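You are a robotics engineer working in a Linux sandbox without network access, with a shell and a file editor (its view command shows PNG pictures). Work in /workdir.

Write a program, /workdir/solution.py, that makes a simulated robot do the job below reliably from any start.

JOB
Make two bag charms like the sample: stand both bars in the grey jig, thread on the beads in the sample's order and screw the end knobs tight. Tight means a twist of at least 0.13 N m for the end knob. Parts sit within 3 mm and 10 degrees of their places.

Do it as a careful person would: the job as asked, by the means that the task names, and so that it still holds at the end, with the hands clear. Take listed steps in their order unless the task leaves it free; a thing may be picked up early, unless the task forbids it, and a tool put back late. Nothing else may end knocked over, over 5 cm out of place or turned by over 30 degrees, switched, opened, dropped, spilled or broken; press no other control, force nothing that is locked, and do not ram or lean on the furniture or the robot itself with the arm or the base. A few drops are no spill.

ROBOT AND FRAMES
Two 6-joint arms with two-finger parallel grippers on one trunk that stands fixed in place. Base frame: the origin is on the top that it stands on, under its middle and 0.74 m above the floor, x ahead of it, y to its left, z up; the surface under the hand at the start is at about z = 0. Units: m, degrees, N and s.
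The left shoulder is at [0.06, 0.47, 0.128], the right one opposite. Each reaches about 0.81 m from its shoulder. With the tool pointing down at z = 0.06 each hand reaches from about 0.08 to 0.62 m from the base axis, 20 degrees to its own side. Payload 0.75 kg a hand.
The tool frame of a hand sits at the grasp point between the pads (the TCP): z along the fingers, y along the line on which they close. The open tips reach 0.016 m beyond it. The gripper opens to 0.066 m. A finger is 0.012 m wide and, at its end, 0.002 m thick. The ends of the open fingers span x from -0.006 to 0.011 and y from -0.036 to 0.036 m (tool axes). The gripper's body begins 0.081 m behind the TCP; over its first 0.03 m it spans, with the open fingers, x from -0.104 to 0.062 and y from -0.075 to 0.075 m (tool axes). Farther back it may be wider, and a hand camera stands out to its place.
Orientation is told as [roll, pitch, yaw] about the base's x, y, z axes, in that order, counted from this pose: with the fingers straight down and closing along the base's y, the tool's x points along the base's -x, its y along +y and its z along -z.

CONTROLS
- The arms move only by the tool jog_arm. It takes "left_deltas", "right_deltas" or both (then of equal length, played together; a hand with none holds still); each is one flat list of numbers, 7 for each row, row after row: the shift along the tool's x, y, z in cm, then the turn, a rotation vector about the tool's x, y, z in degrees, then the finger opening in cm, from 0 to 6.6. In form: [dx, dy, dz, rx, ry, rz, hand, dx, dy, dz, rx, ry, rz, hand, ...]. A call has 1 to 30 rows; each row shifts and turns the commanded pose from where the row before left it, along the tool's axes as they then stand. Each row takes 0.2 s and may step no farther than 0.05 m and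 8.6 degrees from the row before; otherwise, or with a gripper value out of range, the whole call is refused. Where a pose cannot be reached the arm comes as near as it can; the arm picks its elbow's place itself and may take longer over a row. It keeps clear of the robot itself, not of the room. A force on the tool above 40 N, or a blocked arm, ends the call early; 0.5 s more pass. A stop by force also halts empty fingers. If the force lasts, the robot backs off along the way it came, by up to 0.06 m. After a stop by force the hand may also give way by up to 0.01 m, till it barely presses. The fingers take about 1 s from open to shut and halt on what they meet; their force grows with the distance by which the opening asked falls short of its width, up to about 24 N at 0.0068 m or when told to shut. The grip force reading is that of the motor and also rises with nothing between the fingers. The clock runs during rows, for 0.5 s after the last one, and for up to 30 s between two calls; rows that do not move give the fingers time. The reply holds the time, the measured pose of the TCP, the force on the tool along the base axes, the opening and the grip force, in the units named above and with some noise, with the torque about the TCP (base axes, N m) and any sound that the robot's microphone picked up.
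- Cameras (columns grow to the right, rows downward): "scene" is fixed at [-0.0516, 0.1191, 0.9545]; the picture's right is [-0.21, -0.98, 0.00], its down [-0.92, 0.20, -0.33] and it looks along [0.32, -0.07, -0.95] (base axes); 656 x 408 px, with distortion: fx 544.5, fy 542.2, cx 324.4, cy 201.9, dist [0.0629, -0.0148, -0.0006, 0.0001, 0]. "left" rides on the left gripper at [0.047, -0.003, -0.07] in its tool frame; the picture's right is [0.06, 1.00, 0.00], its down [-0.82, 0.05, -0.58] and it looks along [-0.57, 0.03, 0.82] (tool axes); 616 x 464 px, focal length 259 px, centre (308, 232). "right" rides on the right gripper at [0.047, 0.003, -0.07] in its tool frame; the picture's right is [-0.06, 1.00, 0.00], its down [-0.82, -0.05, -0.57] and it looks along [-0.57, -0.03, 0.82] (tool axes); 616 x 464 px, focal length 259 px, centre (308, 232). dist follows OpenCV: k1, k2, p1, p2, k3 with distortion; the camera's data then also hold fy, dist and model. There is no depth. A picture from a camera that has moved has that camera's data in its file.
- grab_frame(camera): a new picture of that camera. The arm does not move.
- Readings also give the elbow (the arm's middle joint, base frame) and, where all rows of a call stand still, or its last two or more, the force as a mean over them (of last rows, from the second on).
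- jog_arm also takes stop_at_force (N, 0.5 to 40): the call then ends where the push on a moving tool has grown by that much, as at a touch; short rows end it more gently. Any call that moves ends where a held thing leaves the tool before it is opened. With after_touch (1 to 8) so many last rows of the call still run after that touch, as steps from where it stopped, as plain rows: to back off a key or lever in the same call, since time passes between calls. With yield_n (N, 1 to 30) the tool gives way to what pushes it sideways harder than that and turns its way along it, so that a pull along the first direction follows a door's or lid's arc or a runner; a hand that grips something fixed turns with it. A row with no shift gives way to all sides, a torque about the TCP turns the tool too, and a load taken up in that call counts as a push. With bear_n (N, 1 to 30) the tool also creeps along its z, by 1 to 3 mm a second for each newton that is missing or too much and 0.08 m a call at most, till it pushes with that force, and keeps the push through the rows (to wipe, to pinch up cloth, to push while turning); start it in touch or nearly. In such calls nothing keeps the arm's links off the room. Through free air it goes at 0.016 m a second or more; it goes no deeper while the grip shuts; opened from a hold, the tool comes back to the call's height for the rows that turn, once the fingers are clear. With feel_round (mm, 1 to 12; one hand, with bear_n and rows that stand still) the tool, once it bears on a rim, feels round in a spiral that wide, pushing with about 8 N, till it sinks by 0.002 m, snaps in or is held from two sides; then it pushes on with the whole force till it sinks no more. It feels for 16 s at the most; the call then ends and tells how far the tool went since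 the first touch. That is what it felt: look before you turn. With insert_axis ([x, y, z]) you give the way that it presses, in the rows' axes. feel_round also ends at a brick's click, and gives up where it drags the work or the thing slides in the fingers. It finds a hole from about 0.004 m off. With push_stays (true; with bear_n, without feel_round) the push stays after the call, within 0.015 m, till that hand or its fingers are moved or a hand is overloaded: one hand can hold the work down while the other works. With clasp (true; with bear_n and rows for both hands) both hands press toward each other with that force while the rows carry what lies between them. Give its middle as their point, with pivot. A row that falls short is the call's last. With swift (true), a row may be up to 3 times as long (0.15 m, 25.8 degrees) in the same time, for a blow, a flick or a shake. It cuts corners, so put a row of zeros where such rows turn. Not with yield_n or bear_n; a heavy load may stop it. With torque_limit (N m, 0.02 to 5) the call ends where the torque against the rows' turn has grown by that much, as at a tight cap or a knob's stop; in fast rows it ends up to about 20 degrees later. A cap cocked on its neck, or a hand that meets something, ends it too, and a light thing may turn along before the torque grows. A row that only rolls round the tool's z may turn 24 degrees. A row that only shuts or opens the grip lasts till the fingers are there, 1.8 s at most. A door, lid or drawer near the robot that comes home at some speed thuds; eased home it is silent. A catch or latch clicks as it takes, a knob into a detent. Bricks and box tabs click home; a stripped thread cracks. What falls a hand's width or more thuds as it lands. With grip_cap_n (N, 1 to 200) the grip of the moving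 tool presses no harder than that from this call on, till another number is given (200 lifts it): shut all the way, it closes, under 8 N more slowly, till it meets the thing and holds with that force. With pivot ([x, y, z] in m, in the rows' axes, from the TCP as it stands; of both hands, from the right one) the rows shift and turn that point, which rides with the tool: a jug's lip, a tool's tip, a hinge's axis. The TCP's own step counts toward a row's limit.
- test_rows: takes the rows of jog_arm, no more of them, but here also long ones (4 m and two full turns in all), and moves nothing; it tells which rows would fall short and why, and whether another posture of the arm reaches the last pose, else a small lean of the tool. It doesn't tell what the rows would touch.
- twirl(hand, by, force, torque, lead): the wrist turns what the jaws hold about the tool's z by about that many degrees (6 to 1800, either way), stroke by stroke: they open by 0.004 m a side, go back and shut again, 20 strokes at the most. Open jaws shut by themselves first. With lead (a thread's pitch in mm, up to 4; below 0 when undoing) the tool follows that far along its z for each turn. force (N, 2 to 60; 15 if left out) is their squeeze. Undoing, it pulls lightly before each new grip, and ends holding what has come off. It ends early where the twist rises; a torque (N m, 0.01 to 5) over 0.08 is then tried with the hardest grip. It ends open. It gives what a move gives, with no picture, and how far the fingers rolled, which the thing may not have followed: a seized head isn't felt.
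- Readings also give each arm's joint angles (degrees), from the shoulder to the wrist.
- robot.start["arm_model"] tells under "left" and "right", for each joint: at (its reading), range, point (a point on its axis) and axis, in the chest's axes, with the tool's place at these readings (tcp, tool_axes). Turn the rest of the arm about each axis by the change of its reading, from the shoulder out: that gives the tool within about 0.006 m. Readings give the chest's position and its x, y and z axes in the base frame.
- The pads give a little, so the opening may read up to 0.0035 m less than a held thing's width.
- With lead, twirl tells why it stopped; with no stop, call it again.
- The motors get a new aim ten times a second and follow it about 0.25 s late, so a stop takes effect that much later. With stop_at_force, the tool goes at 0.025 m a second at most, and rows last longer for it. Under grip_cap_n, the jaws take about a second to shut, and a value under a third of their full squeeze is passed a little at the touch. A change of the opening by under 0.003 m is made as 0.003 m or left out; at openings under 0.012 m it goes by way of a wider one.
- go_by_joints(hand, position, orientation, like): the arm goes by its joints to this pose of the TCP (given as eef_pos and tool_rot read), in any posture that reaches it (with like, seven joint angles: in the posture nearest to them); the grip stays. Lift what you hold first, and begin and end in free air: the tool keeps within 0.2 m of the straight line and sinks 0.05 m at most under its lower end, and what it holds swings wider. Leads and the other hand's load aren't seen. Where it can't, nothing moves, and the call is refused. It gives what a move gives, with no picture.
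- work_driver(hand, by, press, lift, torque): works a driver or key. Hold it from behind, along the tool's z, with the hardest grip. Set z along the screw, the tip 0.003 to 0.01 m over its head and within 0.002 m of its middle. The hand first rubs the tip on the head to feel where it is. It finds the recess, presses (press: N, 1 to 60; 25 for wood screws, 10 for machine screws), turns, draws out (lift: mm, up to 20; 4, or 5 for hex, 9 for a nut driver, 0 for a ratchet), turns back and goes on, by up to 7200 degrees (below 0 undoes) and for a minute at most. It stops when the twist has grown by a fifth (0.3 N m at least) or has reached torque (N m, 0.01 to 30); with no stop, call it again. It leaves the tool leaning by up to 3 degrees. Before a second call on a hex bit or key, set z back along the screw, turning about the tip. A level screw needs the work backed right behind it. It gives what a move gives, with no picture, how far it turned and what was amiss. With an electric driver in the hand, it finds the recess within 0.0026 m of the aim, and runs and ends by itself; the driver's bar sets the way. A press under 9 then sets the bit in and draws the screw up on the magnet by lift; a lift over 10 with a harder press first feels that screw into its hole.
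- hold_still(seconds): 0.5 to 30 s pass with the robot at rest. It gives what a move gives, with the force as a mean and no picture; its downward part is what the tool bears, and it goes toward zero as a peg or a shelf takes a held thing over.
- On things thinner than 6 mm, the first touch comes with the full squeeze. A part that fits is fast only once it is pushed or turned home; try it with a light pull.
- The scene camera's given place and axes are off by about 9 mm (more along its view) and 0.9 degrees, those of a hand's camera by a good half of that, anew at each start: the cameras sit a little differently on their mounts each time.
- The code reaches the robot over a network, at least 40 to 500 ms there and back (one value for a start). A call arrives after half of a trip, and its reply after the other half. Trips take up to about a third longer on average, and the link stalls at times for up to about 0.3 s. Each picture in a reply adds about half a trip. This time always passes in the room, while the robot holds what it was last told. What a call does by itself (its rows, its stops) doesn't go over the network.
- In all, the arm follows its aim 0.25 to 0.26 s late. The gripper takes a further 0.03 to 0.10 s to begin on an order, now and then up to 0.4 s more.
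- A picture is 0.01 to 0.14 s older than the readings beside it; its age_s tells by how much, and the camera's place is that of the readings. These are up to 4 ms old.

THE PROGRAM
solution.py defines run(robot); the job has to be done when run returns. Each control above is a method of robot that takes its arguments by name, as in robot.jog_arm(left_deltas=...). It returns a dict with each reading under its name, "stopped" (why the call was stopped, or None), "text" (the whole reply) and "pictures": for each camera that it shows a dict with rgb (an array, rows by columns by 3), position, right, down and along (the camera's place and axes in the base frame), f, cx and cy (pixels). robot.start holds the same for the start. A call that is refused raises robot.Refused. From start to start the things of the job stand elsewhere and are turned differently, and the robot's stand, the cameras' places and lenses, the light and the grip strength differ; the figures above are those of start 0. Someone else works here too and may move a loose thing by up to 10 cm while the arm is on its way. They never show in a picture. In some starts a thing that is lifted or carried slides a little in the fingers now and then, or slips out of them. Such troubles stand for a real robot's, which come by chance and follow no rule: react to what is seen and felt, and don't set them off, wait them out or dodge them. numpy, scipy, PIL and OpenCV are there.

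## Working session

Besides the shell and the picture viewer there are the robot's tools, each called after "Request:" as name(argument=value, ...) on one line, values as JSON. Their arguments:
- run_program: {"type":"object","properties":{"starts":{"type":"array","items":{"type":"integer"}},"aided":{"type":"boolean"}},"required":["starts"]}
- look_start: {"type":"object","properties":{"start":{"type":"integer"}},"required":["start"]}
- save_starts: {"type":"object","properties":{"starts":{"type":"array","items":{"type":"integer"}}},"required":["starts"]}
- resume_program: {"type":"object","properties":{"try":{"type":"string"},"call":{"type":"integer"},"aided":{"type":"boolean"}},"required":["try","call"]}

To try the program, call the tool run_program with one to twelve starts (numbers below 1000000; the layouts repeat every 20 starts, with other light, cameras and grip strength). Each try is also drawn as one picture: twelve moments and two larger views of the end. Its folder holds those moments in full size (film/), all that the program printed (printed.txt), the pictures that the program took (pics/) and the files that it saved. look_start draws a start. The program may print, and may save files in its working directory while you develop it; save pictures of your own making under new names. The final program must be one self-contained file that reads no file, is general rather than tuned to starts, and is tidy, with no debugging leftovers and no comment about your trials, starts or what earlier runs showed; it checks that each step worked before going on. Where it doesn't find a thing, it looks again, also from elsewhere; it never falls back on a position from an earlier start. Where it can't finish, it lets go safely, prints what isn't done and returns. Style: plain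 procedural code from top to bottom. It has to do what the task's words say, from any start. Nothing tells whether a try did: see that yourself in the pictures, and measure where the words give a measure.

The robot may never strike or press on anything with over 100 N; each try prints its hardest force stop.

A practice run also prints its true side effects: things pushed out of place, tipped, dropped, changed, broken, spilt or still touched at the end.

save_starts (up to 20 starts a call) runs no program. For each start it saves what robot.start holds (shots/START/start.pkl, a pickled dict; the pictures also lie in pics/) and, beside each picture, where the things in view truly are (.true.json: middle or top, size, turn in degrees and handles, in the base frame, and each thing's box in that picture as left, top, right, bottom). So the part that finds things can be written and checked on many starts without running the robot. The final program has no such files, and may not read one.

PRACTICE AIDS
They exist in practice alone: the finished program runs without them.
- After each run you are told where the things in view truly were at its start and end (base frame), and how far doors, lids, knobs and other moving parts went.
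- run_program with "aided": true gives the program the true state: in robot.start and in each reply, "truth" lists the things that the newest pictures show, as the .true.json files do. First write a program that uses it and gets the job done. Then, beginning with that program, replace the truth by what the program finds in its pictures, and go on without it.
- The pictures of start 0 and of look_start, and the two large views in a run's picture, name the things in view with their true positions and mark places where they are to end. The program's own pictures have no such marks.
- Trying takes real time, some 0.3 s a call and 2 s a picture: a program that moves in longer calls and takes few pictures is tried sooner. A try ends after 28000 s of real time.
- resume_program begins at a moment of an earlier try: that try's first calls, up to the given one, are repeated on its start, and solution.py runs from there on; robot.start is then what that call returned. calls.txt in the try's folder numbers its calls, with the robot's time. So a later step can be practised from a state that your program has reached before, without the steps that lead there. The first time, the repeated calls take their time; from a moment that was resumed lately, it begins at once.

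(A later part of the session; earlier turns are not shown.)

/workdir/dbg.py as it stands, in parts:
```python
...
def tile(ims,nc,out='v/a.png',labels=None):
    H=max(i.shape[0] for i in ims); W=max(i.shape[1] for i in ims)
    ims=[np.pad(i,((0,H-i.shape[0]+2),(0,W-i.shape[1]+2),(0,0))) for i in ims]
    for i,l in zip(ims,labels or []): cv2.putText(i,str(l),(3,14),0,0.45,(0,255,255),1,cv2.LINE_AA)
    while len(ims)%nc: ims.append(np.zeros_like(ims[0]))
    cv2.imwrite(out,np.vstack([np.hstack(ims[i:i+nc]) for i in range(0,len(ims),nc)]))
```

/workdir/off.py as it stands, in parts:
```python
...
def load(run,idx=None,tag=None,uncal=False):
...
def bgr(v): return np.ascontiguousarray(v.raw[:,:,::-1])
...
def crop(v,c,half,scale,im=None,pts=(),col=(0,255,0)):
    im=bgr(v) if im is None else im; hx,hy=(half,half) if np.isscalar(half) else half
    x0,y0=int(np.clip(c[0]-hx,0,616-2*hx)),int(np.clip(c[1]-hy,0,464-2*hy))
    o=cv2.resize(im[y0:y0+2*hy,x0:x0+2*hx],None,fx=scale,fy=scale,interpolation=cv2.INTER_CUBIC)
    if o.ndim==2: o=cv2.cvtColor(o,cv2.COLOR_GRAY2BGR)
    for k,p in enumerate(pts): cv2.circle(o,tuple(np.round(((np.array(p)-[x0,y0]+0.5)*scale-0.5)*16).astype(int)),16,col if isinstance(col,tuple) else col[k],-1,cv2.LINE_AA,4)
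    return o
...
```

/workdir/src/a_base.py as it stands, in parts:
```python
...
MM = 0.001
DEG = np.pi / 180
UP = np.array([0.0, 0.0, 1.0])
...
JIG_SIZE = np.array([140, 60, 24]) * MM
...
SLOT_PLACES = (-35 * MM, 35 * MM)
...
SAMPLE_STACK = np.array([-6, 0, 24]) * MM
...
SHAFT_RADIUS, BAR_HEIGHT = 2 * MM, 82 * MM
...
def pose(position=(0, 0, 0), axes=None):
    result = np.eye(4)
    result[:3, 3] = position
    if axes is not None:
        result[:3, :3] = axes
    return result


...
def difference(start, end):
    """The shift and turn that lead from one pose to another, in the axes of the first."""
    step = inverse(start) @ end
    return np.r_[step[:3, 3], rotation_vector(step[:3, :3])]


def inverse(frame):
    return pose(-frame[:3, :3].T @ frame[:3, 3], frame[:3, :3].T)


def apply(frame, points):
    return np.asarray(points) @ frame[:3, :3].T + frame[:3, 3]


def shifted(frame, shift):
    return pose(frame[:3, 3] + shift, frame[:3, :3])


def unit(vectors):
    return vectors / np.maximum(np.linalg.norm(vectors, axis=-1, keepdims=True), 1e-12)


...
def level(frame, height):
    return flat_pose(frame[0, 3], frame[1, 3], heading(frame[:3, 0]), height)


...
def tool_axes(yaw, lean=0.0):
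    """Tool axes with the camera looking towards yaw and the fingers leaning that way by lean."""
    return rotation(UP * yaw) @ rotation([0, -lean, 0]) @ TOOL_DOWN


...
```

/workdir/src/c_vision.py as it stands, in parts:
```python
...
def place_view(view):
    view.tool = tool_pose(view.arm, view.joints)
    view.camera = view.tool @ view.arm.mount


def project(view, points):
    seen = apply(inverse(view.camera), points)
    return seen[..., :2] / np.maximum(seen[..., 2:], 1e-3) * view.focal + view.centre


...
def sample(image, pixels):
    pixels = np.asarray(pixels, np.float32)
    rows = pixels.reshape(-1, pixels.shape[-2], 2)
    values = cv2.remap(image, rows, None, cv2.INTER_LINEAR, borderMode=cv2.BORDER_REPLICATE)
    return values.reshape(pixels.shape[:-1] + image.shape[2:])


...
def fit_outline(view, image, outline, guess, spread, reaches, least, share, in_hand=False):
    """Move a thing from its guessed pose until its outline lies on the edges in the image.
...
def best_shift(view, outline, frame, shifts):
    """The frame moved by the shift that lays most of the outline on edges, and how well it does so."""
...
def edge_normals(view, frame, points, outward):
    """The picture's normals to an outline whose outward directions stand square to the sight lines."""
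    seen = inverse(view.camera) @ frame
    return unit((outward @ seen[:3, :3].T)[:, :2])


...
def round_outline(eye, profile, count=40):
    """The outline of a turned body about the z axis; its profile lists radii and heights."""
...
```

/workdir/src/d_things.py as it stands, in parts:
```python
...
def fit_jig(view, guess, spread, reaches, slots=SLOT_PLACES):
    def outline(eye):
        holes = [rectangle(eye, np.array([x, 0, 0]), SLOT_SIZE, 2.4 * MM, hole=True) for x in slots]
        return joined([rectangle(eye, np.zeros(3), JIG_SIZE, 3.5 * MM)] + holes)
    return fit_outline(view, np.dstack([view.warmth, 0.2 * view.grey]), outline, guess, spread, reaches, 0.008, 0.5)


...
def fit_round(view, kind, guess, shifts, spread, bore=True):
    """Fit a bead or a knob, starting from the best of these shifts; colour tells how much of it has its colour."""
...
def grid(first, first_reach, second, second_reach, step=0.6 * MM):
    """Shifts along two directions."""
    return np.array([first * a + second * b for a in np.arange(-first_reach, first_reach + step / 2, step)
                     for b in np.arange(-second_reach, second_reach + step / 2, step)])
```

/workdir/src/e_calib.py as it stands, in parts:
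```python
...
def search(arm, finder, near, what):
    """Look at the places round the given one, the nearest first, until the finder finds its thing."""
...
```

```bash
cd /workdir && cat dbg.py | head -30; cat > t33.py <<'EOF'
from off import *
V=load(sys.argv[1],tag='set_on_bar')
ims=[];labs=[]
for k,v in V.items():
    tips=[apply(v.job.jig,[p,0,0.082]) for p in SLOT_PLACES]
    tip=min(tips,key=lambda t:np.linalg.norm(t-v.tool[:3,3]))
    if v.tool[2,3]-tip[2]<0.03: continue
    c=project(v,tip)
    ims.append(crop(v,c,(30,42),3.4,pts=[c])); labs.append(str(k))
tile(ims[:18],6,labels=labs)
EOF
python t33.py 015_start0
```

```text
def draw_fit(view,fit,scale=3,pad=25,extra=()):
    P=np.vstack([fit.pixels]); lo=np.maximum(P.min(0)-pad,0).astype(int); hi=np.minimum(P.max(0)+pad,[615,463]).astype(int)
    im=np.clip(view.rgb*190,0,255).astype(np.uint8)[lo[1]:hi[1],lo[0]:hi[0],::-1]
    if scale is None: scale=480/max(im.shape[:2])
    im=cv2.resize(im,None,fx=scale,fy=scale,interpolation=cv2.INTER_CUBIC)
    for p,g,s in zip(fit.pixels,fit.good,fit.shown):
        c=(0,255,0) if g else (0,0,255) if s else (255,0,0)
        cv2.circle(im,tuple(np.round(((p-lo+0.5)*scale-0.5)*16).astype(int)),16,c,-1,cv2.LINE_AA,4)
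    for p in extra: cv2.circle(im,tuple(np.round(((p-lo+0.5)*scale-0.5)*16).astype(int)),24,(255,0,255),-1,cv2.LINE_AA,4)
    return im
def tile(ims,nc,out='v/a.png',labels=None):
    H=max(i.shape[0] for i in ims); W=max(i.shape[1] for i in ims)
    ims=[np.pad(i,((0,H-i.shape[0]+2),(0,W-i.shape[1]+2),(0,0))) for i in ims]
    for i,l in zip(ims,labels or []): cv2.putText(i,str(l),(3,14),0,0.45,(0,255,255),1,cv2.LINE_AA)
    while len(ims)%nc: ims.append(np.zeros_like(ims[0]))
    cv2.imwrite(out,np.vstack([np.hstack(ims[i:i+nc]) for i in range(0,len(ims),nc)]))
```

View /workdir/v/a.png

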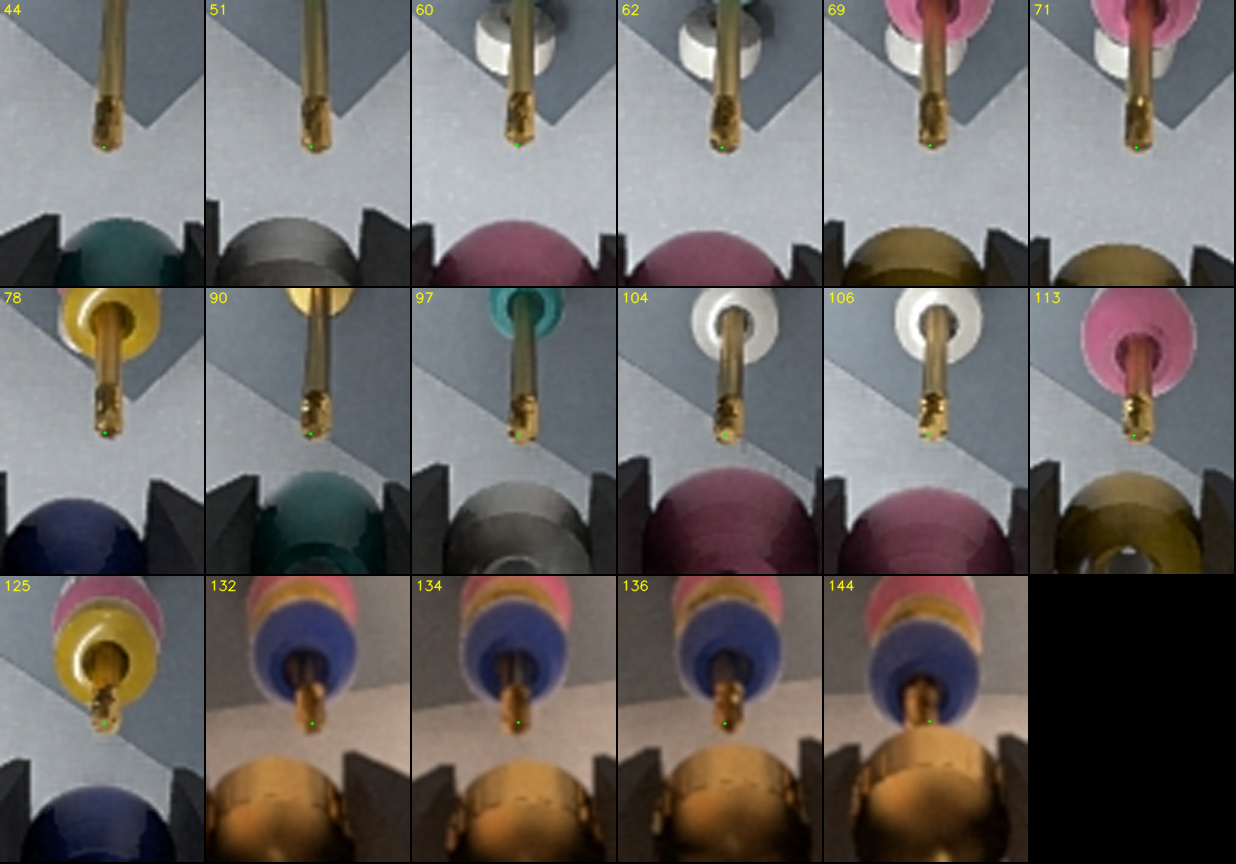

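```bash
cd /workdir && cat > t34.py <<'EOF'
from off import *
import re
def tip_outline(eye):
    """The outline of a bar's upper end, with directions that lead into it: its inside glitters."""
    end = np.array([[SHAFT_RADIUS, -30 * MM], [SHAFT_RADIUS, -1.6 * MM], [0.7 * MM, 0]])
    points, outward = round_outline(eye, end, 24)
    cap = points[:, 2] > -2 * MM
    across = unit(np.cross(eye, UP))
    sides = [(side * across * SHAFT_RADIUS - UP * depth * MM, side * across) for side in (-1, 1) for depth in np.arange(2, 12, 1.5)]
    return np.vstack([points[cap]] + [p for p, _ in sides]), -np.vstack([outward[cap]] + [o for _, o in sides])
def fit_tip(view, tip):
    guess, strength = best_shift(view, tip_outline, pose(tip), grid(np.eye(3)[0], 4 * MM, np.eye(3)[1], 4 * MM, 0.3*MM))
    fit = fit_outline(view, view.rgb, tip_outline, guess, np.r_[2*MM, 2*MM, 0.01*MM, [0.01*DEG]*3], (2, 1.5), 0.015, 0.5, in_hand=True)
    fit.strength=strength
    return fit
ims=[];labs=[];E=[]
for run in sys.argv[1:]:
    V=load(run,tag='set_on_bar')
    log=open(glob.glob('runs/'+run+'*')[0]+'/printed.txt').read()
    for k,v in V.items():
        m=re.search(r'v%d\]   held [\d.]+ c[\d.]+ s[\d.]+ w [\d.]+ \[(.*?)\] \[(.*?)\]'%k,log)
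        if not m or not re.search(r'v%d\]   bar shows'%k,log): continue
        h=np.array(m.group(1).split(),float)*MM; d=np.array(m.group(2).split(),float)
        spread = np.array([4 * MM, 4 * MM, 1.5 * MM, 0.25 * DEG, 0.25 * DEG, 2 * DEG])
        f=fit_jig(v,v.job.jig,spread,(8,5,3,2,2),[])
        v.arm.base = shifted(v.arm.base, UP * (JIG_SIZE[2] - f.pose[2, 3])); place_view(v)
        mine=apply(v.tool,h)
        tips=[apply(level(f.pose,0.024),[p,0,0.082]) for p in SLOT_PLACES]
        tip=min(tips,key=lambda t:np.linalg.norm(t-mine))
        things=[t for t in v.truth if 'bead' in t['name'] or 'knob' in t['name']]
        b=min(things,key=lambda t:np.linalg.norm(np.array(t['centre'])-mine))
        bar=min([t for t in v.truth if t['name']=='charm bar'],key=lambda t:np.linalg.norm(np.array(t['centre'])[:2]-mine[:2]))
        ttip=np.array(bar['centre'])+[0,0,0.049]
        y=v.tool[:3,1]; x=np.cross(y,UP); A=np.array([x,y,UP])
        ft=fit_tip(v,tip); t2=ft.pose[:3,3]
        true=A@(np.array(b['centre'])-ttip)/MM
        e0=true-A@(mine-tip)/MM; e1=true-A@(mine-t2)/MM; e2=e1-d[:3]
        print(k,v.arm.name[0],b['name'][:6],'%.2f s%.2f'%(ft.score,ft.strength),'tip',(A@(t2-tip)/MM)[:2],'err0',e0,'err1',e1[:2],'err2',e2,'tilt',bar['tilt'])
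        E.append(np.r_[e0,e1,e2])
        ims.append(crop(v,project(v,tip),(16,20),5,pts=ft.pixels,col=[(0,255,0) if g else (0,0,255) for g in ft.good])); labs.append(k)
E=np.array(E); print(E.mean(0)); print(E.std(0))
tile(ims[:32],8,labels=labs)
EOF
python t34.py 015_start0 015_start3
```

```text
44 l teal b 0.92 s0.90 tip [-0.52  0.71] err0 [ 0.41 -1.43 -0.22] err1 [-0.11 -0.72] err2 [-0.06 -0.58 -0.44] tilt 0
51 l white  0.85 s0.89 tip [-0.19  0.58] err0 [-0.31 -0.09 -0.17] err1 [-0.5   0.48] err2 [-0.7   0.64  0.07] tilt 0
60 l pink b 0.92 s0.90 tip [-0.74  0.21] err0 [ 1.97 -0.67 -1.35] err1 [ 1.22 -0.46] err2 [ 0.74 -0.31 -0.89] tilt 0
62 l pink b 0.77 s0.90 tip [-0.33  0.29] err0 [ 1.54 -0.28 -0.89] err1 [1.21 0.01] err2 [ 0.88  0.21 -0.73] tilt 0
69 l yellow 0.88 s0.90 tip [-0.38  0.32] err0 [-0.5  -0.27 -0.84] err1 [-0.88  0.05] err2 [-1.08  0.16 -0.82] tilt 0
71 l yellow 0.81 s0.90 tip [-0.49  0.34] err0 [ 0.69  0.03 -0.49] err1 [0.21 0.37] err2 [-0.02  0.5  -0.45] tilt 0
78 l blue b 0.96 s0.90 tip [-0.3   0.23] err0 [-0.39 -0.28 -0.03] err1 [-0.69 -0.05] err2 [-0.82  0.12  0.33] tilt 0
90 l teal b 0.73 s0.83 tip [-0.62  0.79] err0 [ 0.71 -0.44 -1.19] err1 [0.08 0.35] err2 [ 0.14  0.4  -0.29] tilt 0
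97 l white  0.88 s0.85 tip [-0.18  0.77] err0 [ 1.1  -0.31  0.74] err1 [0.91 0.46] err2 [ 0.61  0.49 -0.54] tilt 0
104 l pink b 0.65 s0.85 tip [-1.6   0.69] err0 [ 0.03 -0.63 -0.45] err1 [-1.58  0.06] err2 [-1.76  0.26 -0.7 ] tilt 0
106 l pink b 0.69 s0.84 tip [-0.22  0.46] err0 [ 0.54 -0.28 -0.43] err1 [0.33 0.18] err2 [ 0.14  0.39 -0.67] tilt 0
113 l yellow 0.85 s0.84 tip [-0.56  0.53] err0 [-0.11 -0.7  -1.1 ] err1 [-0.67 -0.18] err2 [-1.02 -0.17 -1.03] tilt 0
125 l blue b 0.31 s0.82 tip [-4.55 -3.18] err0 [ 1.02 -1.19  0.03] err1 [-3.53 -4.37] err2 [-3.7  -4.16 -1.55] tilt 0
132 r end kn 0.65 s0.86 tip [ 0.09 -0.12] err0 [-1.51  0.31  0.72] err1 [-1.42  0.19] err2 [-1.24  0.56 -0.05] tilt 0
134 r end kn 0.65 s0.86 tip [0.24 0.13] err0 [-3.15 -0.71  0.88] err1 [-2.91 -0.58] err2 [-2.78 -0.16  0.15] tilt 0
136 r end kn 0.81 s0.87 tip [-0.1  -0.31] err0 [-2.2  -0.71  1.43] err1 [-2.3  -1.02] err2 [-2.17 -0.63  0.77] tilt 0
144 r end kn 0.88 s0.83 tip [-1.53  0.46] err0 [-1.86 -0.38  2.13] err1 [-3.38  0.08] err2 [-3.25  0.67  1.32] tilt 0
46 l teal b 0.77 s0.92 tip [-0.69  0.32] err0 [-0.47  0.47  1.88] err1 [-1.15  0.79] err2 [-0.87 -0.19  1.08] tilt 0
48 l teal b 0.85 s0.93 tip [-0.59  0.38] err0 [-1.77  0.05  0.96] err1 [-2.36  0.43] err2 [-2.05 -0.53  0.16] tilt 0
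55 l white  0.69 s0.92 tip [-0.37  0.41] err0 [0.18 0.37 0.49] err1 [-0.19  0.78] err2 [-0.14 -0.17  0.24] tilt 0
62 l pink b 0.54 s0.91 tip [-0.37  0.51] err0 [ 0.14 -0.05  0.51] err1 [-0.23  0.45] err2 [-0.35 -0.47  0.22] tilt 0
69 l yellow 0.92 s0.92 tip [-0.59  0.34] err0 [-0.61  0.67  0.97] err1 [-1.2   1.01] err2 [-1.12  0.07  0.5 ] tilt 0
76 l blue b 0.85 s0.93 tip [-0.41  0.47] err0 [-0.17  0.15  1.49] err1 [-0.59  0.62] err2 [-0.22 -0.35  0.1 ] tilt 0
83 l teal b 0.77 s0.85 tip [ 3.09 -3.79] err0 [0.28 1.04 1.23] err1 [ 3.37 -2.75] err2 [ 3.48 -3.4   0.73] tilt 0
90 l white  0.54 s0.85 tip [-1.03  0.36] err0 [ 0.25  0.48 -0.68] err1 [-0.78  0.84] err2 [-0.84 -0.05 -0.79] tilt 0
97 l pink b 0.42 s0.84 tip [-1.82 -0.11] err0 [0.67 1.31 0.36] err1 [-1.15  1.2 ] err2 [-0.93  0.29 -0.83] tilt 0
104 l yellow 0.46 s0.82 tip [-1.61 -0.17] err0 [1.21 1.27 0.87] err1 [-0.4   1.09] err2 [-0.48  0.37 -1.09] tilt 0
111 l blue b 0.62 s0.84 tip [-2.57 -0.3 ] err0 [0.7  0.48 1.3 ] err1 [-1.86  0.17] err2 [-1.74 -0.71 -0.31] tilt 0
118 r end kn 0.96 s0.88 tip [-0.55  0.03] err0 [-0.78  1.88  1.12] err1 [-1.33  1.92] err2 [-1.44  0.99  0.48] tilt 0
[-0.08  0.    0.32 -0.75  0.05  0.32 -0.79 -0.2  -0.17]
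[1.14 0.74 0.95 1.43 1.17 0.95 1.36 1.07 0.69]
```

```bash
cd /workdir && grep -n "v13[0-9]\]\|v14[3-6]\]" runs/015_start0/printed.txt | cut -c1-170 | head -70; cat > t35.py <<'EOF'
from off import *
V=load('015_start0',idx=[131,132,134,136,144])
ims=[]
for k,v in V.items():
    print(k,[(t['name'],t['centre'],t['tilt'],t['size']) for t in v.truth if 'knob' in t['name'] or t['name']=='charm bar' or 'jig' in t['name']], v.tool[:3,3]/MM, v.job.jig[:3,3]/MM)
    held=pose(np.array([0,0,11.3])*MM,tool_axes(0).T)
    spread = np.array([2 * MM, 0.3 * MM, 2 * MM, 0.01 * DEG, 3 * DEG, 0.01 * DEG])
    fit = fit_round(v, 'knob', v.tool @ held, grid(UP, 9 * MM, v.tool[:3, 1], 0.6 * MM, 0.3 * MM), spread)
    print(difference(v.tool@held,fit.pose)*([1000]*3+[57.3]*3),fit.score)
    ims.append(crop(v,project(v,fit.pose[:3,3])-[0,15],(40,55),3.6,pts=fit.pixels,col=[(0,255,0) if g else (0,0,255) for g in fit.good]))
tile(ims[1:],4)
EOF
python t35.py
```

```text
278:[427 518s v130]    knob fit 0.72 c0.97 s0.76 [0.16 0.36 0.26] true [334, -214, 8] tilt 0
279:[430 521s v131]   held 0.88 c0.97 s0.82 w 14.0 [ 0.02  0.   10.75] [-0.01 -0.46  0.06  0.71] true-tool [  4.  -5. -11.] tilt 0
280:[430 521s v131]   chose cost 0.00 room 21 {'yaw': 66, 'lean': 0}
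281:[432 524s v132]   jig 0.70 n80 [-0.07  0.04  0.22  0.02 -0.02 -0.2 ]
282:[432 524s v132]   held 0.88 c0.94 s0.81 w 14.0 [ 0.02  0.   10.75] [-0.18 -0.37  0.77  2.67] true-tool [  3.  -5. -10.] tilt 1
283:[432 524s v132]   bar shows True
284:[434 527s v132]  over miss out/side/up [0.79 0.38 0.92] rot [ 0.  -0.2 -0.3] Fz 3.6 w 14.0
285:[435 528s v132]  on -1 miss out/side/up [-0.25  1.08 -2.05] rot [-0.2 -0.1 -0.3] Fz 5.0 w 14.0
286:[436 529s v132]  on 2 miss out/side/up [-0.72 -0.12 -0.08] rot [ 0.1  0.1 -0. ] Fz 0.9 w 14.0
287:[437 530s v132]  on 5 miss out/side/up [ 0.04 -0.12  2.92] rot [ 0.1 -0.   0.4] Fz 8.0 w 14.0
288:[438 530s v132]  on 8 miss out/side/up [3.84 0.19 6.  ] rot [-0.3 -1.2 -0.1] Fz 15.0 w 14.0
289:[439 530s v133]   held 0.70 c0.93 s0.82 w 14.0 [ 0.02  0.   10.75] [-0.13 -0.39  0.75  2.95] true-tool [  4.  -5. -10.] tilt 1
290:[440 532s v133]   chose cost 0.00 room 21 {'yaw': 66, 'lean': 0}
291:[442 533s v134]   jig 0.66 n75 [-0.52 -0.   -0.    0.01 -0.01  0.01]
292:[442 533s v134]   held 0.90 c0.95 s0.82 w 14.0 [ 0.02  0.   10.75] [-0.13 -0.42  0.73  3.02] true-tool [  3.  -6. -10.] tilt 0
293:[442 533s v134]   bar shows True
294:[446 537s v134]  over miss out/side/up [-0.07 -0.78 -0.12] rot [ 0.4 -0.   0.1] Fz 0.9 w 14.0
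295:[447 538s v134]  on -1 miss out/side/up [-0.28  0.84  0.03] rot [ 0.  -0.1 -0.2] Fz 4.1 w 14.0
296:[448 539s v134]  on 2 miss out/side/up [-0.14  1.75  0.48] rot [-0.5  0.  -0.1] Fz 4.6 w 14.0
297:[449 540s v134]  on 5 miss out/side/up [ 2.17 -0.84  2.72] rot [ 0.3 -0.5  0.4] Fz 11.5 w 14.0
298:[450 541s v134]  on 8 miss out/side/up [ 2.29 -0.37  6.15] rot [ 0.1 -0.8 -0.1] Fz 14.9 w 14.0
299:[451 541s v135]   held 0.90 c0.93 s0.82 w 14.0 [ 0.02  0.   10.75] [-0.17 -0.46  0.72  3.25] true-tool [  3.  -5. -10.] tilt 1
300:[452 542s v135]   chose cost 0.00 room 21 {'yaw': 66, 'lean': 0}
301:[454 544s v136]   jig 0.73 n83 [ 0.91  0.11  0.29  0.05 -0.04 -0.03]
302:[454 544s v136]   held 0.90 c0.93 s0.81 w 14.0 [ 0.02  0.   10.75] [-0.13 -0.39  0.66  2.37] true-tool [ 4. -5. -9.] tilt 0
303:[454 544s v136]   bar shows True
304:[457 547s v136]  over miss out/side/up [-0.65 -0.06  0.74] rot [-0.1 -0.1 -0.1] Fz 5.0 w 14.0
305:[458 548s v136]  on -1 miss out/side/up [-0.09  0.05  0.74] rot [-0.1 -0.2 -0.1] Fz 4.6 w 14.0
306:[459 549s v136]  on 2 miss out/side/up [-0.3  -0.06  1.05] rot [-0.1 -0.2 -0.1] Fz 5.7 w 14.0
307:[460 550s v136]  on 5 miss out/side/up [0.06 0.08 2.55] rot [-0.1 -0.3 -0.1] Fz 7.3 w 14.0
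308:[461 550s v136]  on 8 miss out/side/up [-0.02 -0.84  1.12] rot [0.2 0.1 0. ] Fz 3.8 w 14.0
309:[462 550s v137]   held 0.88 c0.95 s0.83 w 14.0 [ 0.02  0.   10.75] [-0.21 -0.42  0.73  3.34] true-tool [  4.  -5. -10.] tilt 1
310:[467 558s v138]   jig 0.63 n50 [ 0.35  0.76 -0.38 -0.02 -0.1  -0.07]
311:[471 562s v138]  regrip miss out/side/up [-0.34 -0.69  1.49] rot [ 0.2 -0.  -0. ] Fz 0.5 w 26.0
312:[473 565s v138]    stroke 0 roll -59.7 Tz 0.03 [0.19 0.48 1.08] w 13.8
313:[474 566s v138]    stroke 0 roll -19.6 Tz 0.08 [0.08 0.18 1.07] w 13.8
314:[475 568s v138]    stroke 0 roll 20.4 Tz 0.03 [-0.12  0.07  0.96] w 13.8
315:[476 569s v138]    stroke 0 roll 60.3 Tz 0.02 [-0.62  0.38  1.07] w 13.8
316:[477 571s v138]    stroke 0 roll 100.6 Tz -0.01 [-0.42  0.47  0.96] w 13.8
317:[484 580s v138]  regrip miss out/side/up [ 0.42 -1.3   0.29] rot [ 0.3 -0.  -0. ] Fz -1.1 w 26.0
318:[486 583s v138]    stroke 1 roll -60.2 Tz 0.01 [0.1  1.87 2.41] w 14.0
319:[487 584s v138]    stroke 1 roll -20.0 Tz 0.01 [0.19 1.87 2.49] w 14.0
320:[488 585s v138]    stroke 1 roll 20.0 Tz 0.04 [1.2  1.58 2.69] w 14.0
321:[489 587s v138]    stroke 1 roll 60.1 Tz -0.01 [2.  0.8 2.9] w 14.0
322:[490 588s v138]    stroke 1 roll 99.7 Tz 0.04 [1.91 0.7  2.9 ] w 14.0
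323:[497 597s v138]  regrip miss out/side/up [ 0.85 -0.04  0.08] rot [ 0. -0. -0.] Fz -2.3 w 26.0
324:[499 599s v138]    stroke 2 roll -59.0 Tz -0.04 [-0.8   0.26  0.7 ] w 14.0
325:[500 601s v138]    stroke 2 roll -19.1 Tz 0.04 [-0.71 -0.43  0.89] w 14.0
326:[501 602s v138]    stroke 2 roll 21.0 Tz -0.03 [-1.01 -0.32  1.1 ] w 14.0
327:[502 603s v138]    stroke 2 roll 61.1 Tz 0.01 [-1.31 -0.23  1.39] w 14.0
328:[503 605s v138]    stroke 2 roll 100.5 Tz 0.01 [-1.2   0.28  1.61] w 14.0
329:[507 611s v138]  regrip miss out/side/up [-0.22  0.12 -0.76] rot [-0.2  0.3 -0. ] Fz -1.4 w 26.0
330:[509 613s v138]    stroke 3 roll -60.1 Tz 0.05 [ 0.19  0.03 -1.85] w 13.8
331:[510 615s v138]    stroke 3 roll -20.4 Tz 0.09 [ 0.29  0.13 -1.96] w 13.8
332:[511 616s v138]    stroke 3 roll 20.0 Tz 0.02 [ 0.29 -0.07 -2.06] w 13.8
333:[512 617s v138]    stroke 3 roll 59.5 Tz 0.04 [-0.11  0.33 -2.15] w 13.8
334:[513 619s v138]    stroke 3 roll 99.8 Tz 0.04 [-0.11  0.62 -2.46] w 13.8
335:[518 626s v138]  regrip miss out/side/up [0.18 0.49 0.9 ] rot [ 0.2 -0.1 -0. ] Fz 0.8 w 25.7
336:[520 629s v138]    stroke 4 roll -60.2 Tz 0.04 [ 0.01 -0.24  1.2 ] w 14.0
337:[521 630s v138]    stroke 4 roll -20.3 Tz 0.03 [ 0.2  -0.83  1.39] w 14.0
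338:[522 632s v138]    stroke 4 roll 20.0 Tz 0.05 [-0.2  -0.94  1.39] w 14.0
339:[523 633s v138]    stroke 4 roll 59.9 Tz 0.01 [-0.6  -0.93  1.7 ] w 14.0
340:[524 635s v138]    stroke 4 roll 100.0 Tz 0.03 [-0.4  -1.14  1.89] w 14.0
341:[528 641s v138]  regrip miss out/side/up [-0.35  0.59 -0.04] rot [-0.1  0.2 -0. ] Fz -2.2 w 26.0
342:[530 644s v138]    stroke 5 roll -59.7 Tz 0.01 [ 0.19  0.33 -0.75] w 13.8
343:[531 645s v138]    stroke 5 roll -19.7 Tz 0.06 [ 0.09  0.64 -0.74] w 13.8
344:[532 646s v138]    stroke 5 roll 20.0 Tz 0.03 [ 0.09  0.74 -0.74] w 13.8
345:[533 648s v138]    stroke 5 roll 60.1 Tz 0.05 [-0.    0.83 -0.84] w 13.8
346:[534 649s v138]    stroke 5 roll 100.4 Tz 0.0 [-0.    0.94 -0.75] w 13.8
347:[539 657s v138]  regrip miss out/side/up [-0.58 -0.22  0.21] rot [-0.  -0.2  0. ] Fz 0.0 w 26.0
131 [('beading jig', [0.217, -0.044, 0.012], 0, [0.14, 0.06, 0.024]), ('charm bar', [0.25, -0.056, 0.057], 0, [0.014, 0.014, 0.098]), ('charm bar', [0.184, -0.033, 0.057], 0, [0.014, 0.014, 0.098]), ('end knob', [0.333, -0.215, 0.043], 0, [0.015, 0.015, 0.016]), ('end knob', [0.401, -0.242, 0.008], 0, [0.015, 0.015, 0.016])] [ 328.98 -209.64   53.5 ] [212.94 -41.14  24.  ]
[-0.16 -0.43  0.78 -0.    0.57 -0.  ] 0.875
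132 [('beading jig', [0.217, -0.044, 0.012], 0, [0.14, 0.06, 0.024]), ('charm bar', [0.25, -0.056, 0.057], 0, [0.014, 0.014, 0.098]), ('charm bar', [0.184, -0.033, 0.057], 0, [0.014, 0.014, 0.098]), ('end knob', [0.253, -0.059, 0.14], 1, [0.015, 0.015, 0.016]), ('end knob', [0.401, -0.242, 0.008], 0, [0.015, 0.015, 0.016])] [249.98 -54.03 150.26] [212.94 -41.14  24.  ]
[-0.66 -0.35  1.93 -0.    1.17  0.  ] 0.875
134 [('beading jig', [0.217, -0.044, 0.012], 0, [0.14, 0.06, 0.024]), ('charm bar', [0.25, -0.055, 0.057], 0, [0.014, 0.014, 0.098]), ('charm bar', [0.184, -0.033, 0.057], 0, [0.014, 0.014, 0.098]), ('end knob', [0.248, -0.057, 0.14], 0, [0.015, 0.015, 0.016]), ('end knob', [0.401, -0.242, 0.008], 0, [0.015, 0.015, 0.016])] [245.26 -51.45 149.87] [213.   -41.19  24.  ]
[-0.59 -0.41  1.85 -0.    1.57  0.  ] 0.875
136 [('beading jig', [0.217, -0.044, 0.012], 0, [0.14, 0.06, 0.024]), ('charm bar', [0.25, -0.055, 0.057], 0, [0.014, 0.014, 0.098]), ('charm bar', [0.184, -0.033, 0.057], 0, [0.014, 0.014, 0.098]), ('end knob', [0.249, -0.058, 0.139], 0, [0.015, 0.015, 0.016]), ('end knob', [0.401, -0.242, 0.008], 0, [0.015, 0.015, 0.016])] [244.97 -53.05 148.62] [213.49 -41.36  24.  ]
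[-0.53 -0.37  1.75 -0.    1.14  0.  ] 0.875
144 [('beading jig', [0.217, -0.044, 0.012], 0, [0.14, 0.06, 0.024]), ('charm bar', [0.25, -0.056, 0.057], 0, [0.014, 0.014, 0.098]), ('charm bar', [0.184, -0.033, 0.057], 0, [0.014, 0.014, 0.098]), ('end knob', [0.25, -0.056, 0.104], 0, [0.015, 0.015, 0.016]), ('end knob', [0.181, -0.037, 0.138], 0, [0.015, 0.015, 0.016])] [177.86 -30.73 147.55] [212.01 -41.78  24.  ]
[-1.38 -0.66  0.36  0.    1.09  0.  ] 0.625
```

```bash
cd /workdir && python off.py 015_start0 | sed -n 28,46p; cat > t36.py <<'EOF'
from off import *
ims=[]
for run in ('015_start0','015_start3'):
    V=load(run,tag='take_bar')
    for k,v in V.items():
        if v.grip<0.005:
            c=project(v,apply(v.tool,[0,0,-0.038])); ims.append(crop(v,c,(40,50),3.5,pts=[project(v,apply(v.tool,[0,0,-0.041]))]))
            c=project(v,apply(v.tool,[0,0,0.036])); ims.append(crop(v,c,(40,50),3.5))
tile(ims,4)
EOF
python t36.py
```

```text
27 59 right make_charms/take_bar
28 61 right make_charms/take_bar
29 70 right make_charms/take_bar
30 72 right make_charms/stand_bar
31 75 right make_charms/stand_bar
32 86 right make_charms/stand_bar
33 88 right make_charms/take_bar
34 90 right make_charms/take_bar
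35 97 right make_charms/take_bar
36 99 right make_charms/stand_bar
37 102 right make_charms/stand_bar
38 113 right make_charms/stand_bar
39 116 left make_charms/look_from_above
40 118 left make_charms/thread_bead/fetch/pick_up
41 120 left make_charms/thread_bead/fetch/pick_up
42 123 left make_charms/thread_bead/fetch/pick_up
43 126 left make_charms/thread_bead/fetch/pick_up
44 128 left make_charms/thread_bead/set_on_bar
45 139 left make_charms/thread_bead/set_on_bar
```

View /workdir/v/a.png

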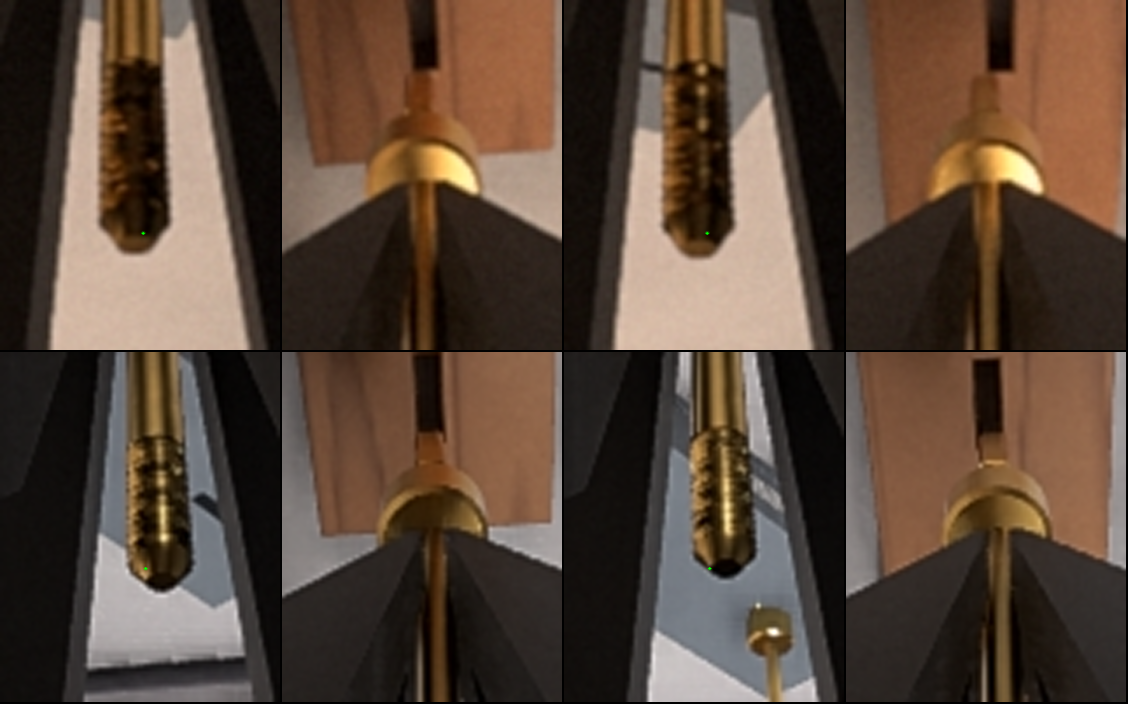

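```bash
cd /workdir && python t34.py 015_start0 015_start3 > /dev/null
```

```text
(no output)
```

View /workdir/v/a.png

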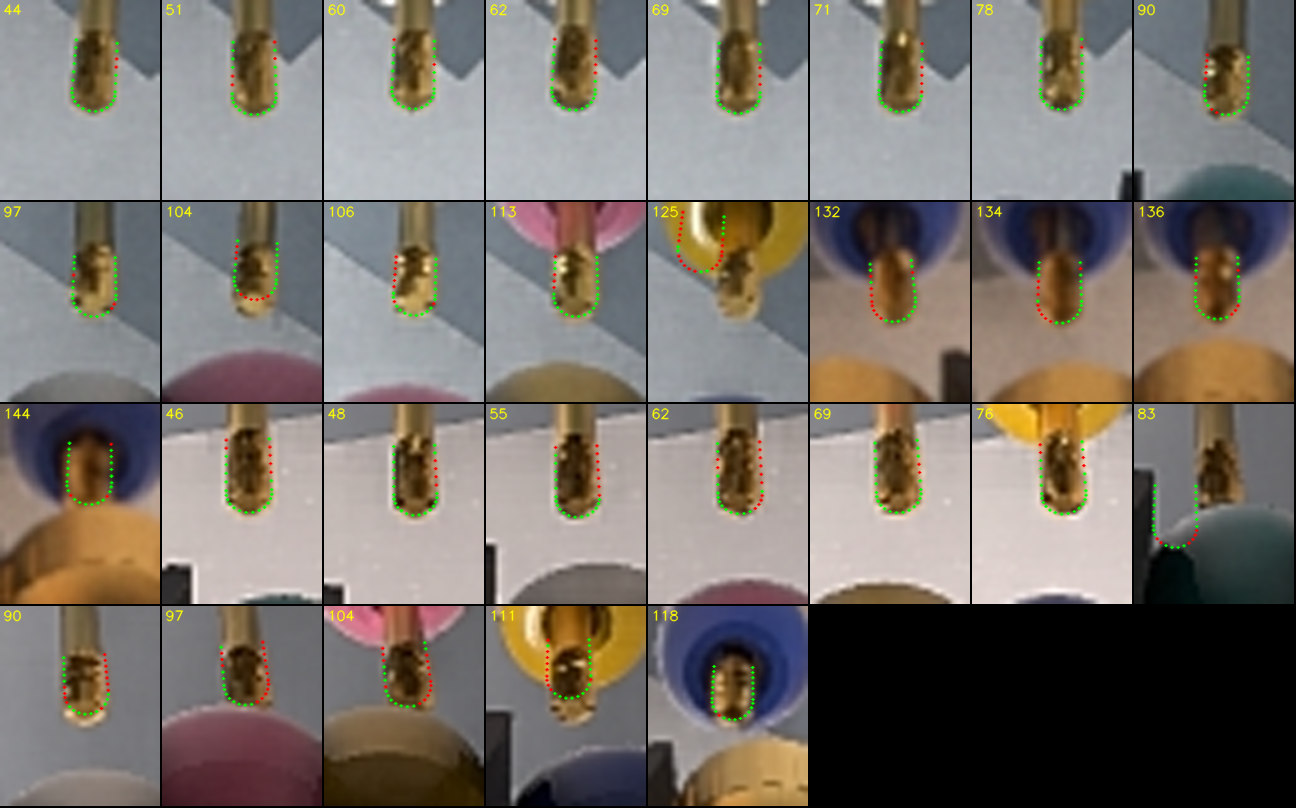

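```bash
cd /workdir && python - <<'EOF'
s=open('t34.py').read()
a=s.index('def tip_outline'); b=s.index('ims=[];labs')
new='''def tip_outline(eye):
    """The outline of a bar's threaded end, whose frame lies at the very tip."""
    end = np.array([[SHAFT_RADIUS, -30 * MM], [SHAFT_RADIUS, -2 * MM], [0.9 * MM, 0]])
    points, outward = round_outline(eye, end, 24)
    cap = points[:, 2] > -3 * MM
    sides = np.outer(np.tile([-1, 1], 5), unit(np.cross(eye, UP)))
    flanks = sides * SHAFT_RADIUS - np.outer(np.repeat(np.arange(3, 8), 2) * MM, UP)
    return np.vstack([points[cap], flanks]), np.vstack([outward[cap], sides])
def goldness(view):
    red, green, blue = np.moveaxis(view.rgb, -1, 0)
    return np.clip((np.minimum(red, 1.3*green) - blue) / (red + blue + 0.1), 0, CL)
CL=float(os.environ.get('CL',0.3))
def fit_tip(view, tip):
    image=goldness(view)
    shifts=grid(np.eye(3)[0], 4 * MM, np.eye(3)[1], 4 * MM, 0.2*MM)
    frame=pose(tip)
    points, outward = tip_outline(apply(inverse(frame), view.camera[:3, 3]))
    normals = 1.2 * edge_normals(view, frame, points, outward)
    pixels = project(view, apply(frame, points) + shifts[:, None])
    scores=np.mean(sample(image, pixels - normals) - sample(image, pixels + normals),axis=1)/CL
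    k=scores.argmax()
    return SimpleNamespace(pose=shifted(frame,shifts[k]),score=scores[k],strength=0,pixels=pixels[k],good=np.ones(len(points),bool))
'''
open('t34.py','w').write('import os\n'+s[:a]+new+s[b:].replace("(16,20),5,pts","(16,20),5,im=(goldness(v)/CL*255).astype(np.uint8) if os.environ.get('G') else None,pts"))
EOF
G=1 python t34.py 015_start0 015_start3 | cut -c1-125
```

```text
44 l teal b 0.74 s0.00 tip [-0.36  0.77] err0 [ 0.41 -1.43 -0.22] err1 [ 0.05 -0.66] err2 [ 0.1  -0.52 -0.44] tilt 0
51 l white  0.75 s0.00 tip [0.01 0.63] err0 [-0.31 -0.09 -0.17] err1 [-0.3   0.54] err2 [-0.5   0.7   0.07] tilt 0
60 l pink b 0.73 s0.00 tip [-0.75  0.27] err0 [ 1.97 -0.67 -1.35] err1 [ 1.21 -0.4 ] err2 [ 0.73 -0.25 -0.89] tilt 0
62 l pink b 0.77 s0.00 tip [-0.5   0.39] err0 [ 1.54 -0.28 -0.89] err1 [1.04 0.11] err2 [ 0.71  0.31 -0.73] tilt 0
69 l yellow 0.75 s0.00 tip [-0.25  0.51] err0 [-0.5  -0.27 -0.84] err1 [-0.74  0.24] err2 [-0.94  0.35 -0.82] tilt 0
71 l yellow 0.75 s0.00 tip [-0.31  0.32] err0 [ 0.69  0.03 -0.49] err1 [0.38 0.35] err2 [ 0.15  0.48 -0.45] tilt 0
78 l blue b 0.73 s0.00 tip [-0.31  0.32] err0 [-0.39 -0.28 -0.03] err1 [-0.7   0.04] err2 [-0.83  0.21  0.33] tilt 0
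90 l teal b 0.77 s0.00 tip [-0.01  0.82] err0 [ 0.71 -0.44 -1.19] err1 [0.7  0.39] err2 [ 0.76  0.44 -0.29] tilt 0
97 l white  0.78 s0.00 tip [-0.01  0.82] err0 [ 1.1  -0.31  0.74] err1 [1.09 0.52] err2 [ 0.79  0.55 -0.54] tilt 0
104 l pink b 0.77 s0.00 tip [-0.25  0.68] err0 [ 0.03 -0.63 -0.45] err1 [-0.22  0.04] err2 [-0.4   0.24 -0.7 ] tilt 0
106 l pink b 0.77 s0.00 tip [-0.05  0.63] err0 [ 0.54 -0.28 -0.43] err1 [0.49 0.35] err2 [ 0.3   0.56 -0.67] tilt 0
113 l yellow 0.75 s0.00 tip [-0.05  0.63] err0 [-0.11 -0.7  -1.1 ] err1 [-0.16 -0.07] err2 [-0.51 -0.06 -1.03] tilt 0
125 l blue b 0.70 s0.00 tip [0.19 0.78] err0 [ 1.02 -1.19  0.03] err1 [ 1.22 -0.42] err2 [ 1.05 -0.21 -1.55] tilt 0
132 r end kn 0.72 s0.00 tip [ 0.08 -0.18] err0 [-1.51  0.31  0.72] err1 [-1.43  0.12] err2 [-1.25  0.49 -0.05] tilt 0
134 r end kn 0.71 s0.00 tip [0.63 0.07] err0 [-3.15 -0.71  0.88] err1 [-2.52 -0.64] err2 [-2.39 -0.22  0.15] tilt 0
136 r end kn 0.73 s0.00 tip [ 0.43 -0.47] err0 [-2.2  -0.71  1.43] err1 [-1.77 -1.17] err2 [-1.64 -0.78  0.77] tilt 0
144 r end kn 0.61 s0.00 tip [-1.89  0.11] err0 [-1.86 -0.38  2.13] err1 [-3.75 -0.27] err2 [-3.62  0.32  1.32] tilt 0
46 l teal b 0.77 s0.00 tip [-0.22  0.52] err0 [-0.47  0.47  1.88] err1 [-0.69  0.98] err2 [-0.41  0.    1.08] tilt 0
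48 l teal b 0.79 s0.00 tip [-0.23  0.52] err0 [-1.77  0.05  0.96] err1 [-2.    0.56] err2 [-1.69 -0.4   0.16] tilt 0
55 l white  0.81 s0.00 tip [-0.23  0.52] err0 [0.18 0.37 0.49] err1 [-0.05  0.89] err2 [-0.   -0.06  0.24] tilt 0
62 l pink b 0.75 s0.00 tip [-0.23  0.52] err0 [ 0.14 -0.05  0.51] err1 [-0.1   0.46] err2 [-0.22 -0.46  0.22] tilt 0
69 l yellow 0.77 s0.00 tip [-0.49  0.4 ] err0 [-0.61  0.67  0.97] err1 [-1.1   1.07] err2 [-1.02  0.13  0.5 ] tilt 0
76 l blue b 0.77 s0.00 tip [-0.23  0.51] err0 [-0.17  0.15  1.49] err1 [-0.41  0.67] err2 [-0.04 -0.3   0.1 ] tilt 0
83 l teal b 0.78 s0.00 tip [-1.45  0.09] err0 [0.28 1.04 1.23] err1 [-1.17  1.13] err2 [-1.06  0.48  0.73] tilt 0
90 l white  0.77 s0.00 tip [-0.31  0.32] err0 [ 0.25  0.48 -0.68] err1 [-0.06  0.8 ] err2 [-0.12 -0.09 -0.79] tilt 0
97 l pink b 0.70 s0.00 tip [-1.64  0.14] err0 [0.67 1.31 0.36] err1 [-0.97  1.44] err2 [-0.75  0.53 -0.83] tilt 0
104 l yellow 0.66 s0.00 tip [-1.01  0.13] err0 [1.21 1.27 0.87] err1 [0.2 1.4] err2 [ 0.12  0.68 -1.09] tilt 0
111 l blue b 0.66 s0.00 tip [0.13 0.38] err0 [0.7  0.48 1.3 ] err1 [0.84 0.85] err2 [ 0.96 -0.03 -0.31] tilt 0
118 r end kn 0.83 s0.00 tip [ 0.09 -0.18] err0 [-0.78  1.88  1.12] err1 [-0.69  1.7 ] err2 [-0.8   0.77  0.48] tilt 0
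[-0.08  0.    0.32 -0.4   0.38  0.32 -0.43  0.13 -0.17]
[1.14 0.74 0.95 1.14 0.67 0.95 1.03 0.41 0.69]
```

```bash
cd /workdir && cat > t35.py <<'EOF'
from off import *
ims=[]
for run,idx in (('015_start0',[130,134]),('015_start3',[116,118])):
  V=load(run,idx=idx)
  for k,v in V.items():
    held=pose(np.array([0,0,11.3])*MM,tool_axes(0).T)
    spread = np.array([2 * MM, 0.3 * MM, 2 * MM, 0.01 * DEG, 0.01 * DEG, 0.01 * DEG])
    fit = fit_round(v, 'knob', v.tool @ held, grid(UP, 9 * MM, v.tool[:3, 1], 1.6 * MM, 0.3 * MM), spread)
    print(difference(v.tool@held,fit.pose)*([1000]*3+[57.3]*3),fit.score)
    ims.append(crop(v,project(v,fit.pose[:3,3]),(32,36),5,im=np.clip(bgr(v)*1.5,0,255).astype(np.uint8),pts=fit.pixels,col=[(0,255,0) if g else (0,0,255) for g in fit.good]))
for run in ('015_start0','015_start3'):
  V=load(run,tag='read_sample')
  for k,v in V.items():
    c=apply(v.job.sample,SAMPLE_STACK)+UP*0.071
    fit = fit_round(v, 'knob', pose(c), grid(UP, 5 * MM, v.tool[:3, 1], 3 * MM, 0.3 * MM), spread)
    print((fit.pose[:3,3]-c)/MM,fit.score, np.degrees(np.arccos(unit(v.camera[:3,3]-c)[2])))
    ims.append(crop(v,project(v,fit.pose[:3,3]),(24,27),6.66,im=np.clip(bgr(v)*1.5,0,255).astype(np.uint8)))
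    ims.append(crop(v,project(v,fit.pose[:3,3]),(24,27),6.66,im=np.clip(bgr(v)*1.5,0,255).astype(np.uint8),pts=fit.pixels,col=[(0,255,0) if g else (0,0,255) for g in fit.good]))
tile(ims,4)
EOF
python t35.py
```

```text
[-0.42 -1.85  1.17  0.    0.   -0.  ] 0.75
[-0.89 -0.37  2.22 -0.    0.    0.  ] 0.875
[ 0.2   1.4  -0.64 -0.   -0.   -0.  ] 0.95
[ 0.54  1.   -0.01 -0.   -0.    0.  ] 0.875
[-0.07 -0.32  1.37] 0.275 68.57193881794586
[ 1.06  0.7  -1.31] 0.4 70.18014075169555
```

View /workdir/v/a.png

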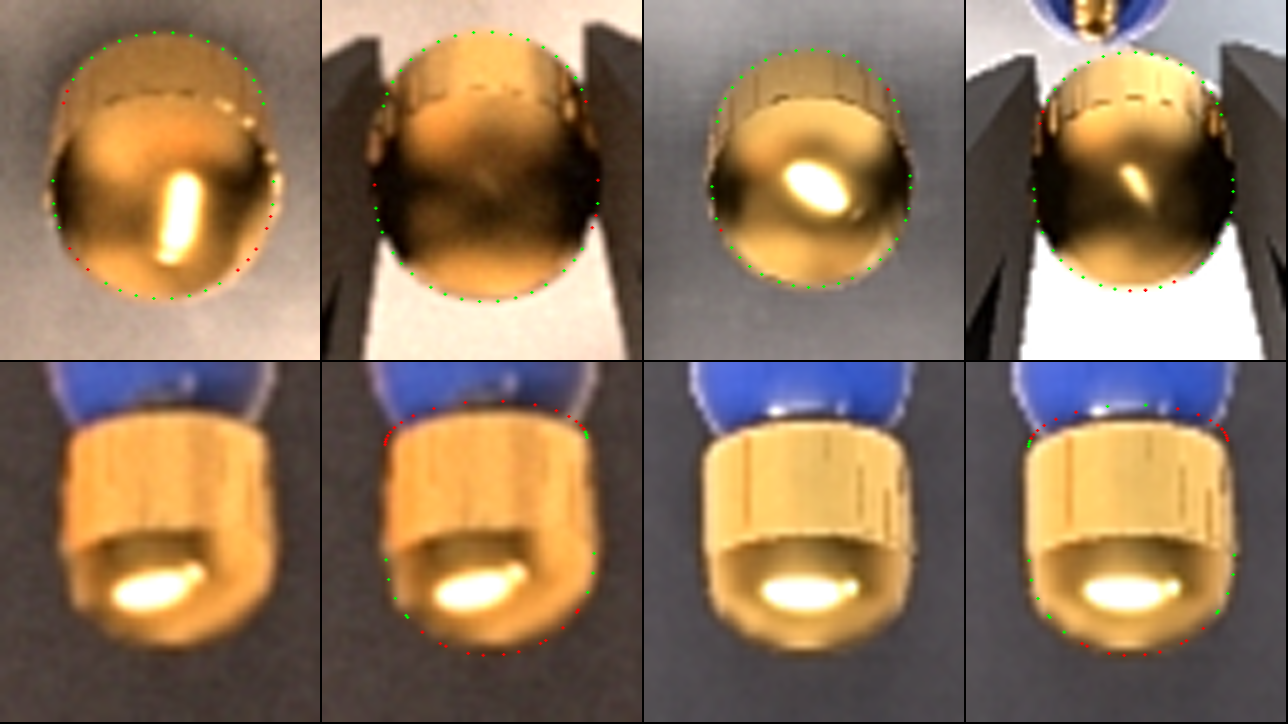

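```bash
cd /workdir && cat > t37.py <<'EOF'
from off import *
import off
PROF=np.array([[6.5,-8],[7.5,-7],[7.5,2],[6.9,4.4],[4.6,6.9],[0,8]])*MM
old=off.profile_of
off.profile_of=lambda kind: PROF if kind=='knob' else old(kind)
s=open('t35.py').read().replace('from off import *','')
exec(s)
EOF
python t37.py
```

```text
[-1.17 -1.71  1.81 -0.    0.    0.  ] 0.775
[-1.41 -0.36  2.19 -0.    0.    0.  ] 0.825
[-0.27  1.4  -0.56 -0.    0.    0.  ] 0.925
[-0.05  1.03  0.29 -0.    0.    0.  ] 0.9
[-0.19 -0.34  0.57] 0.525 68.57193881794586
[ 1.26  0.57 -1.53] 0.6 70.18014075169555
```

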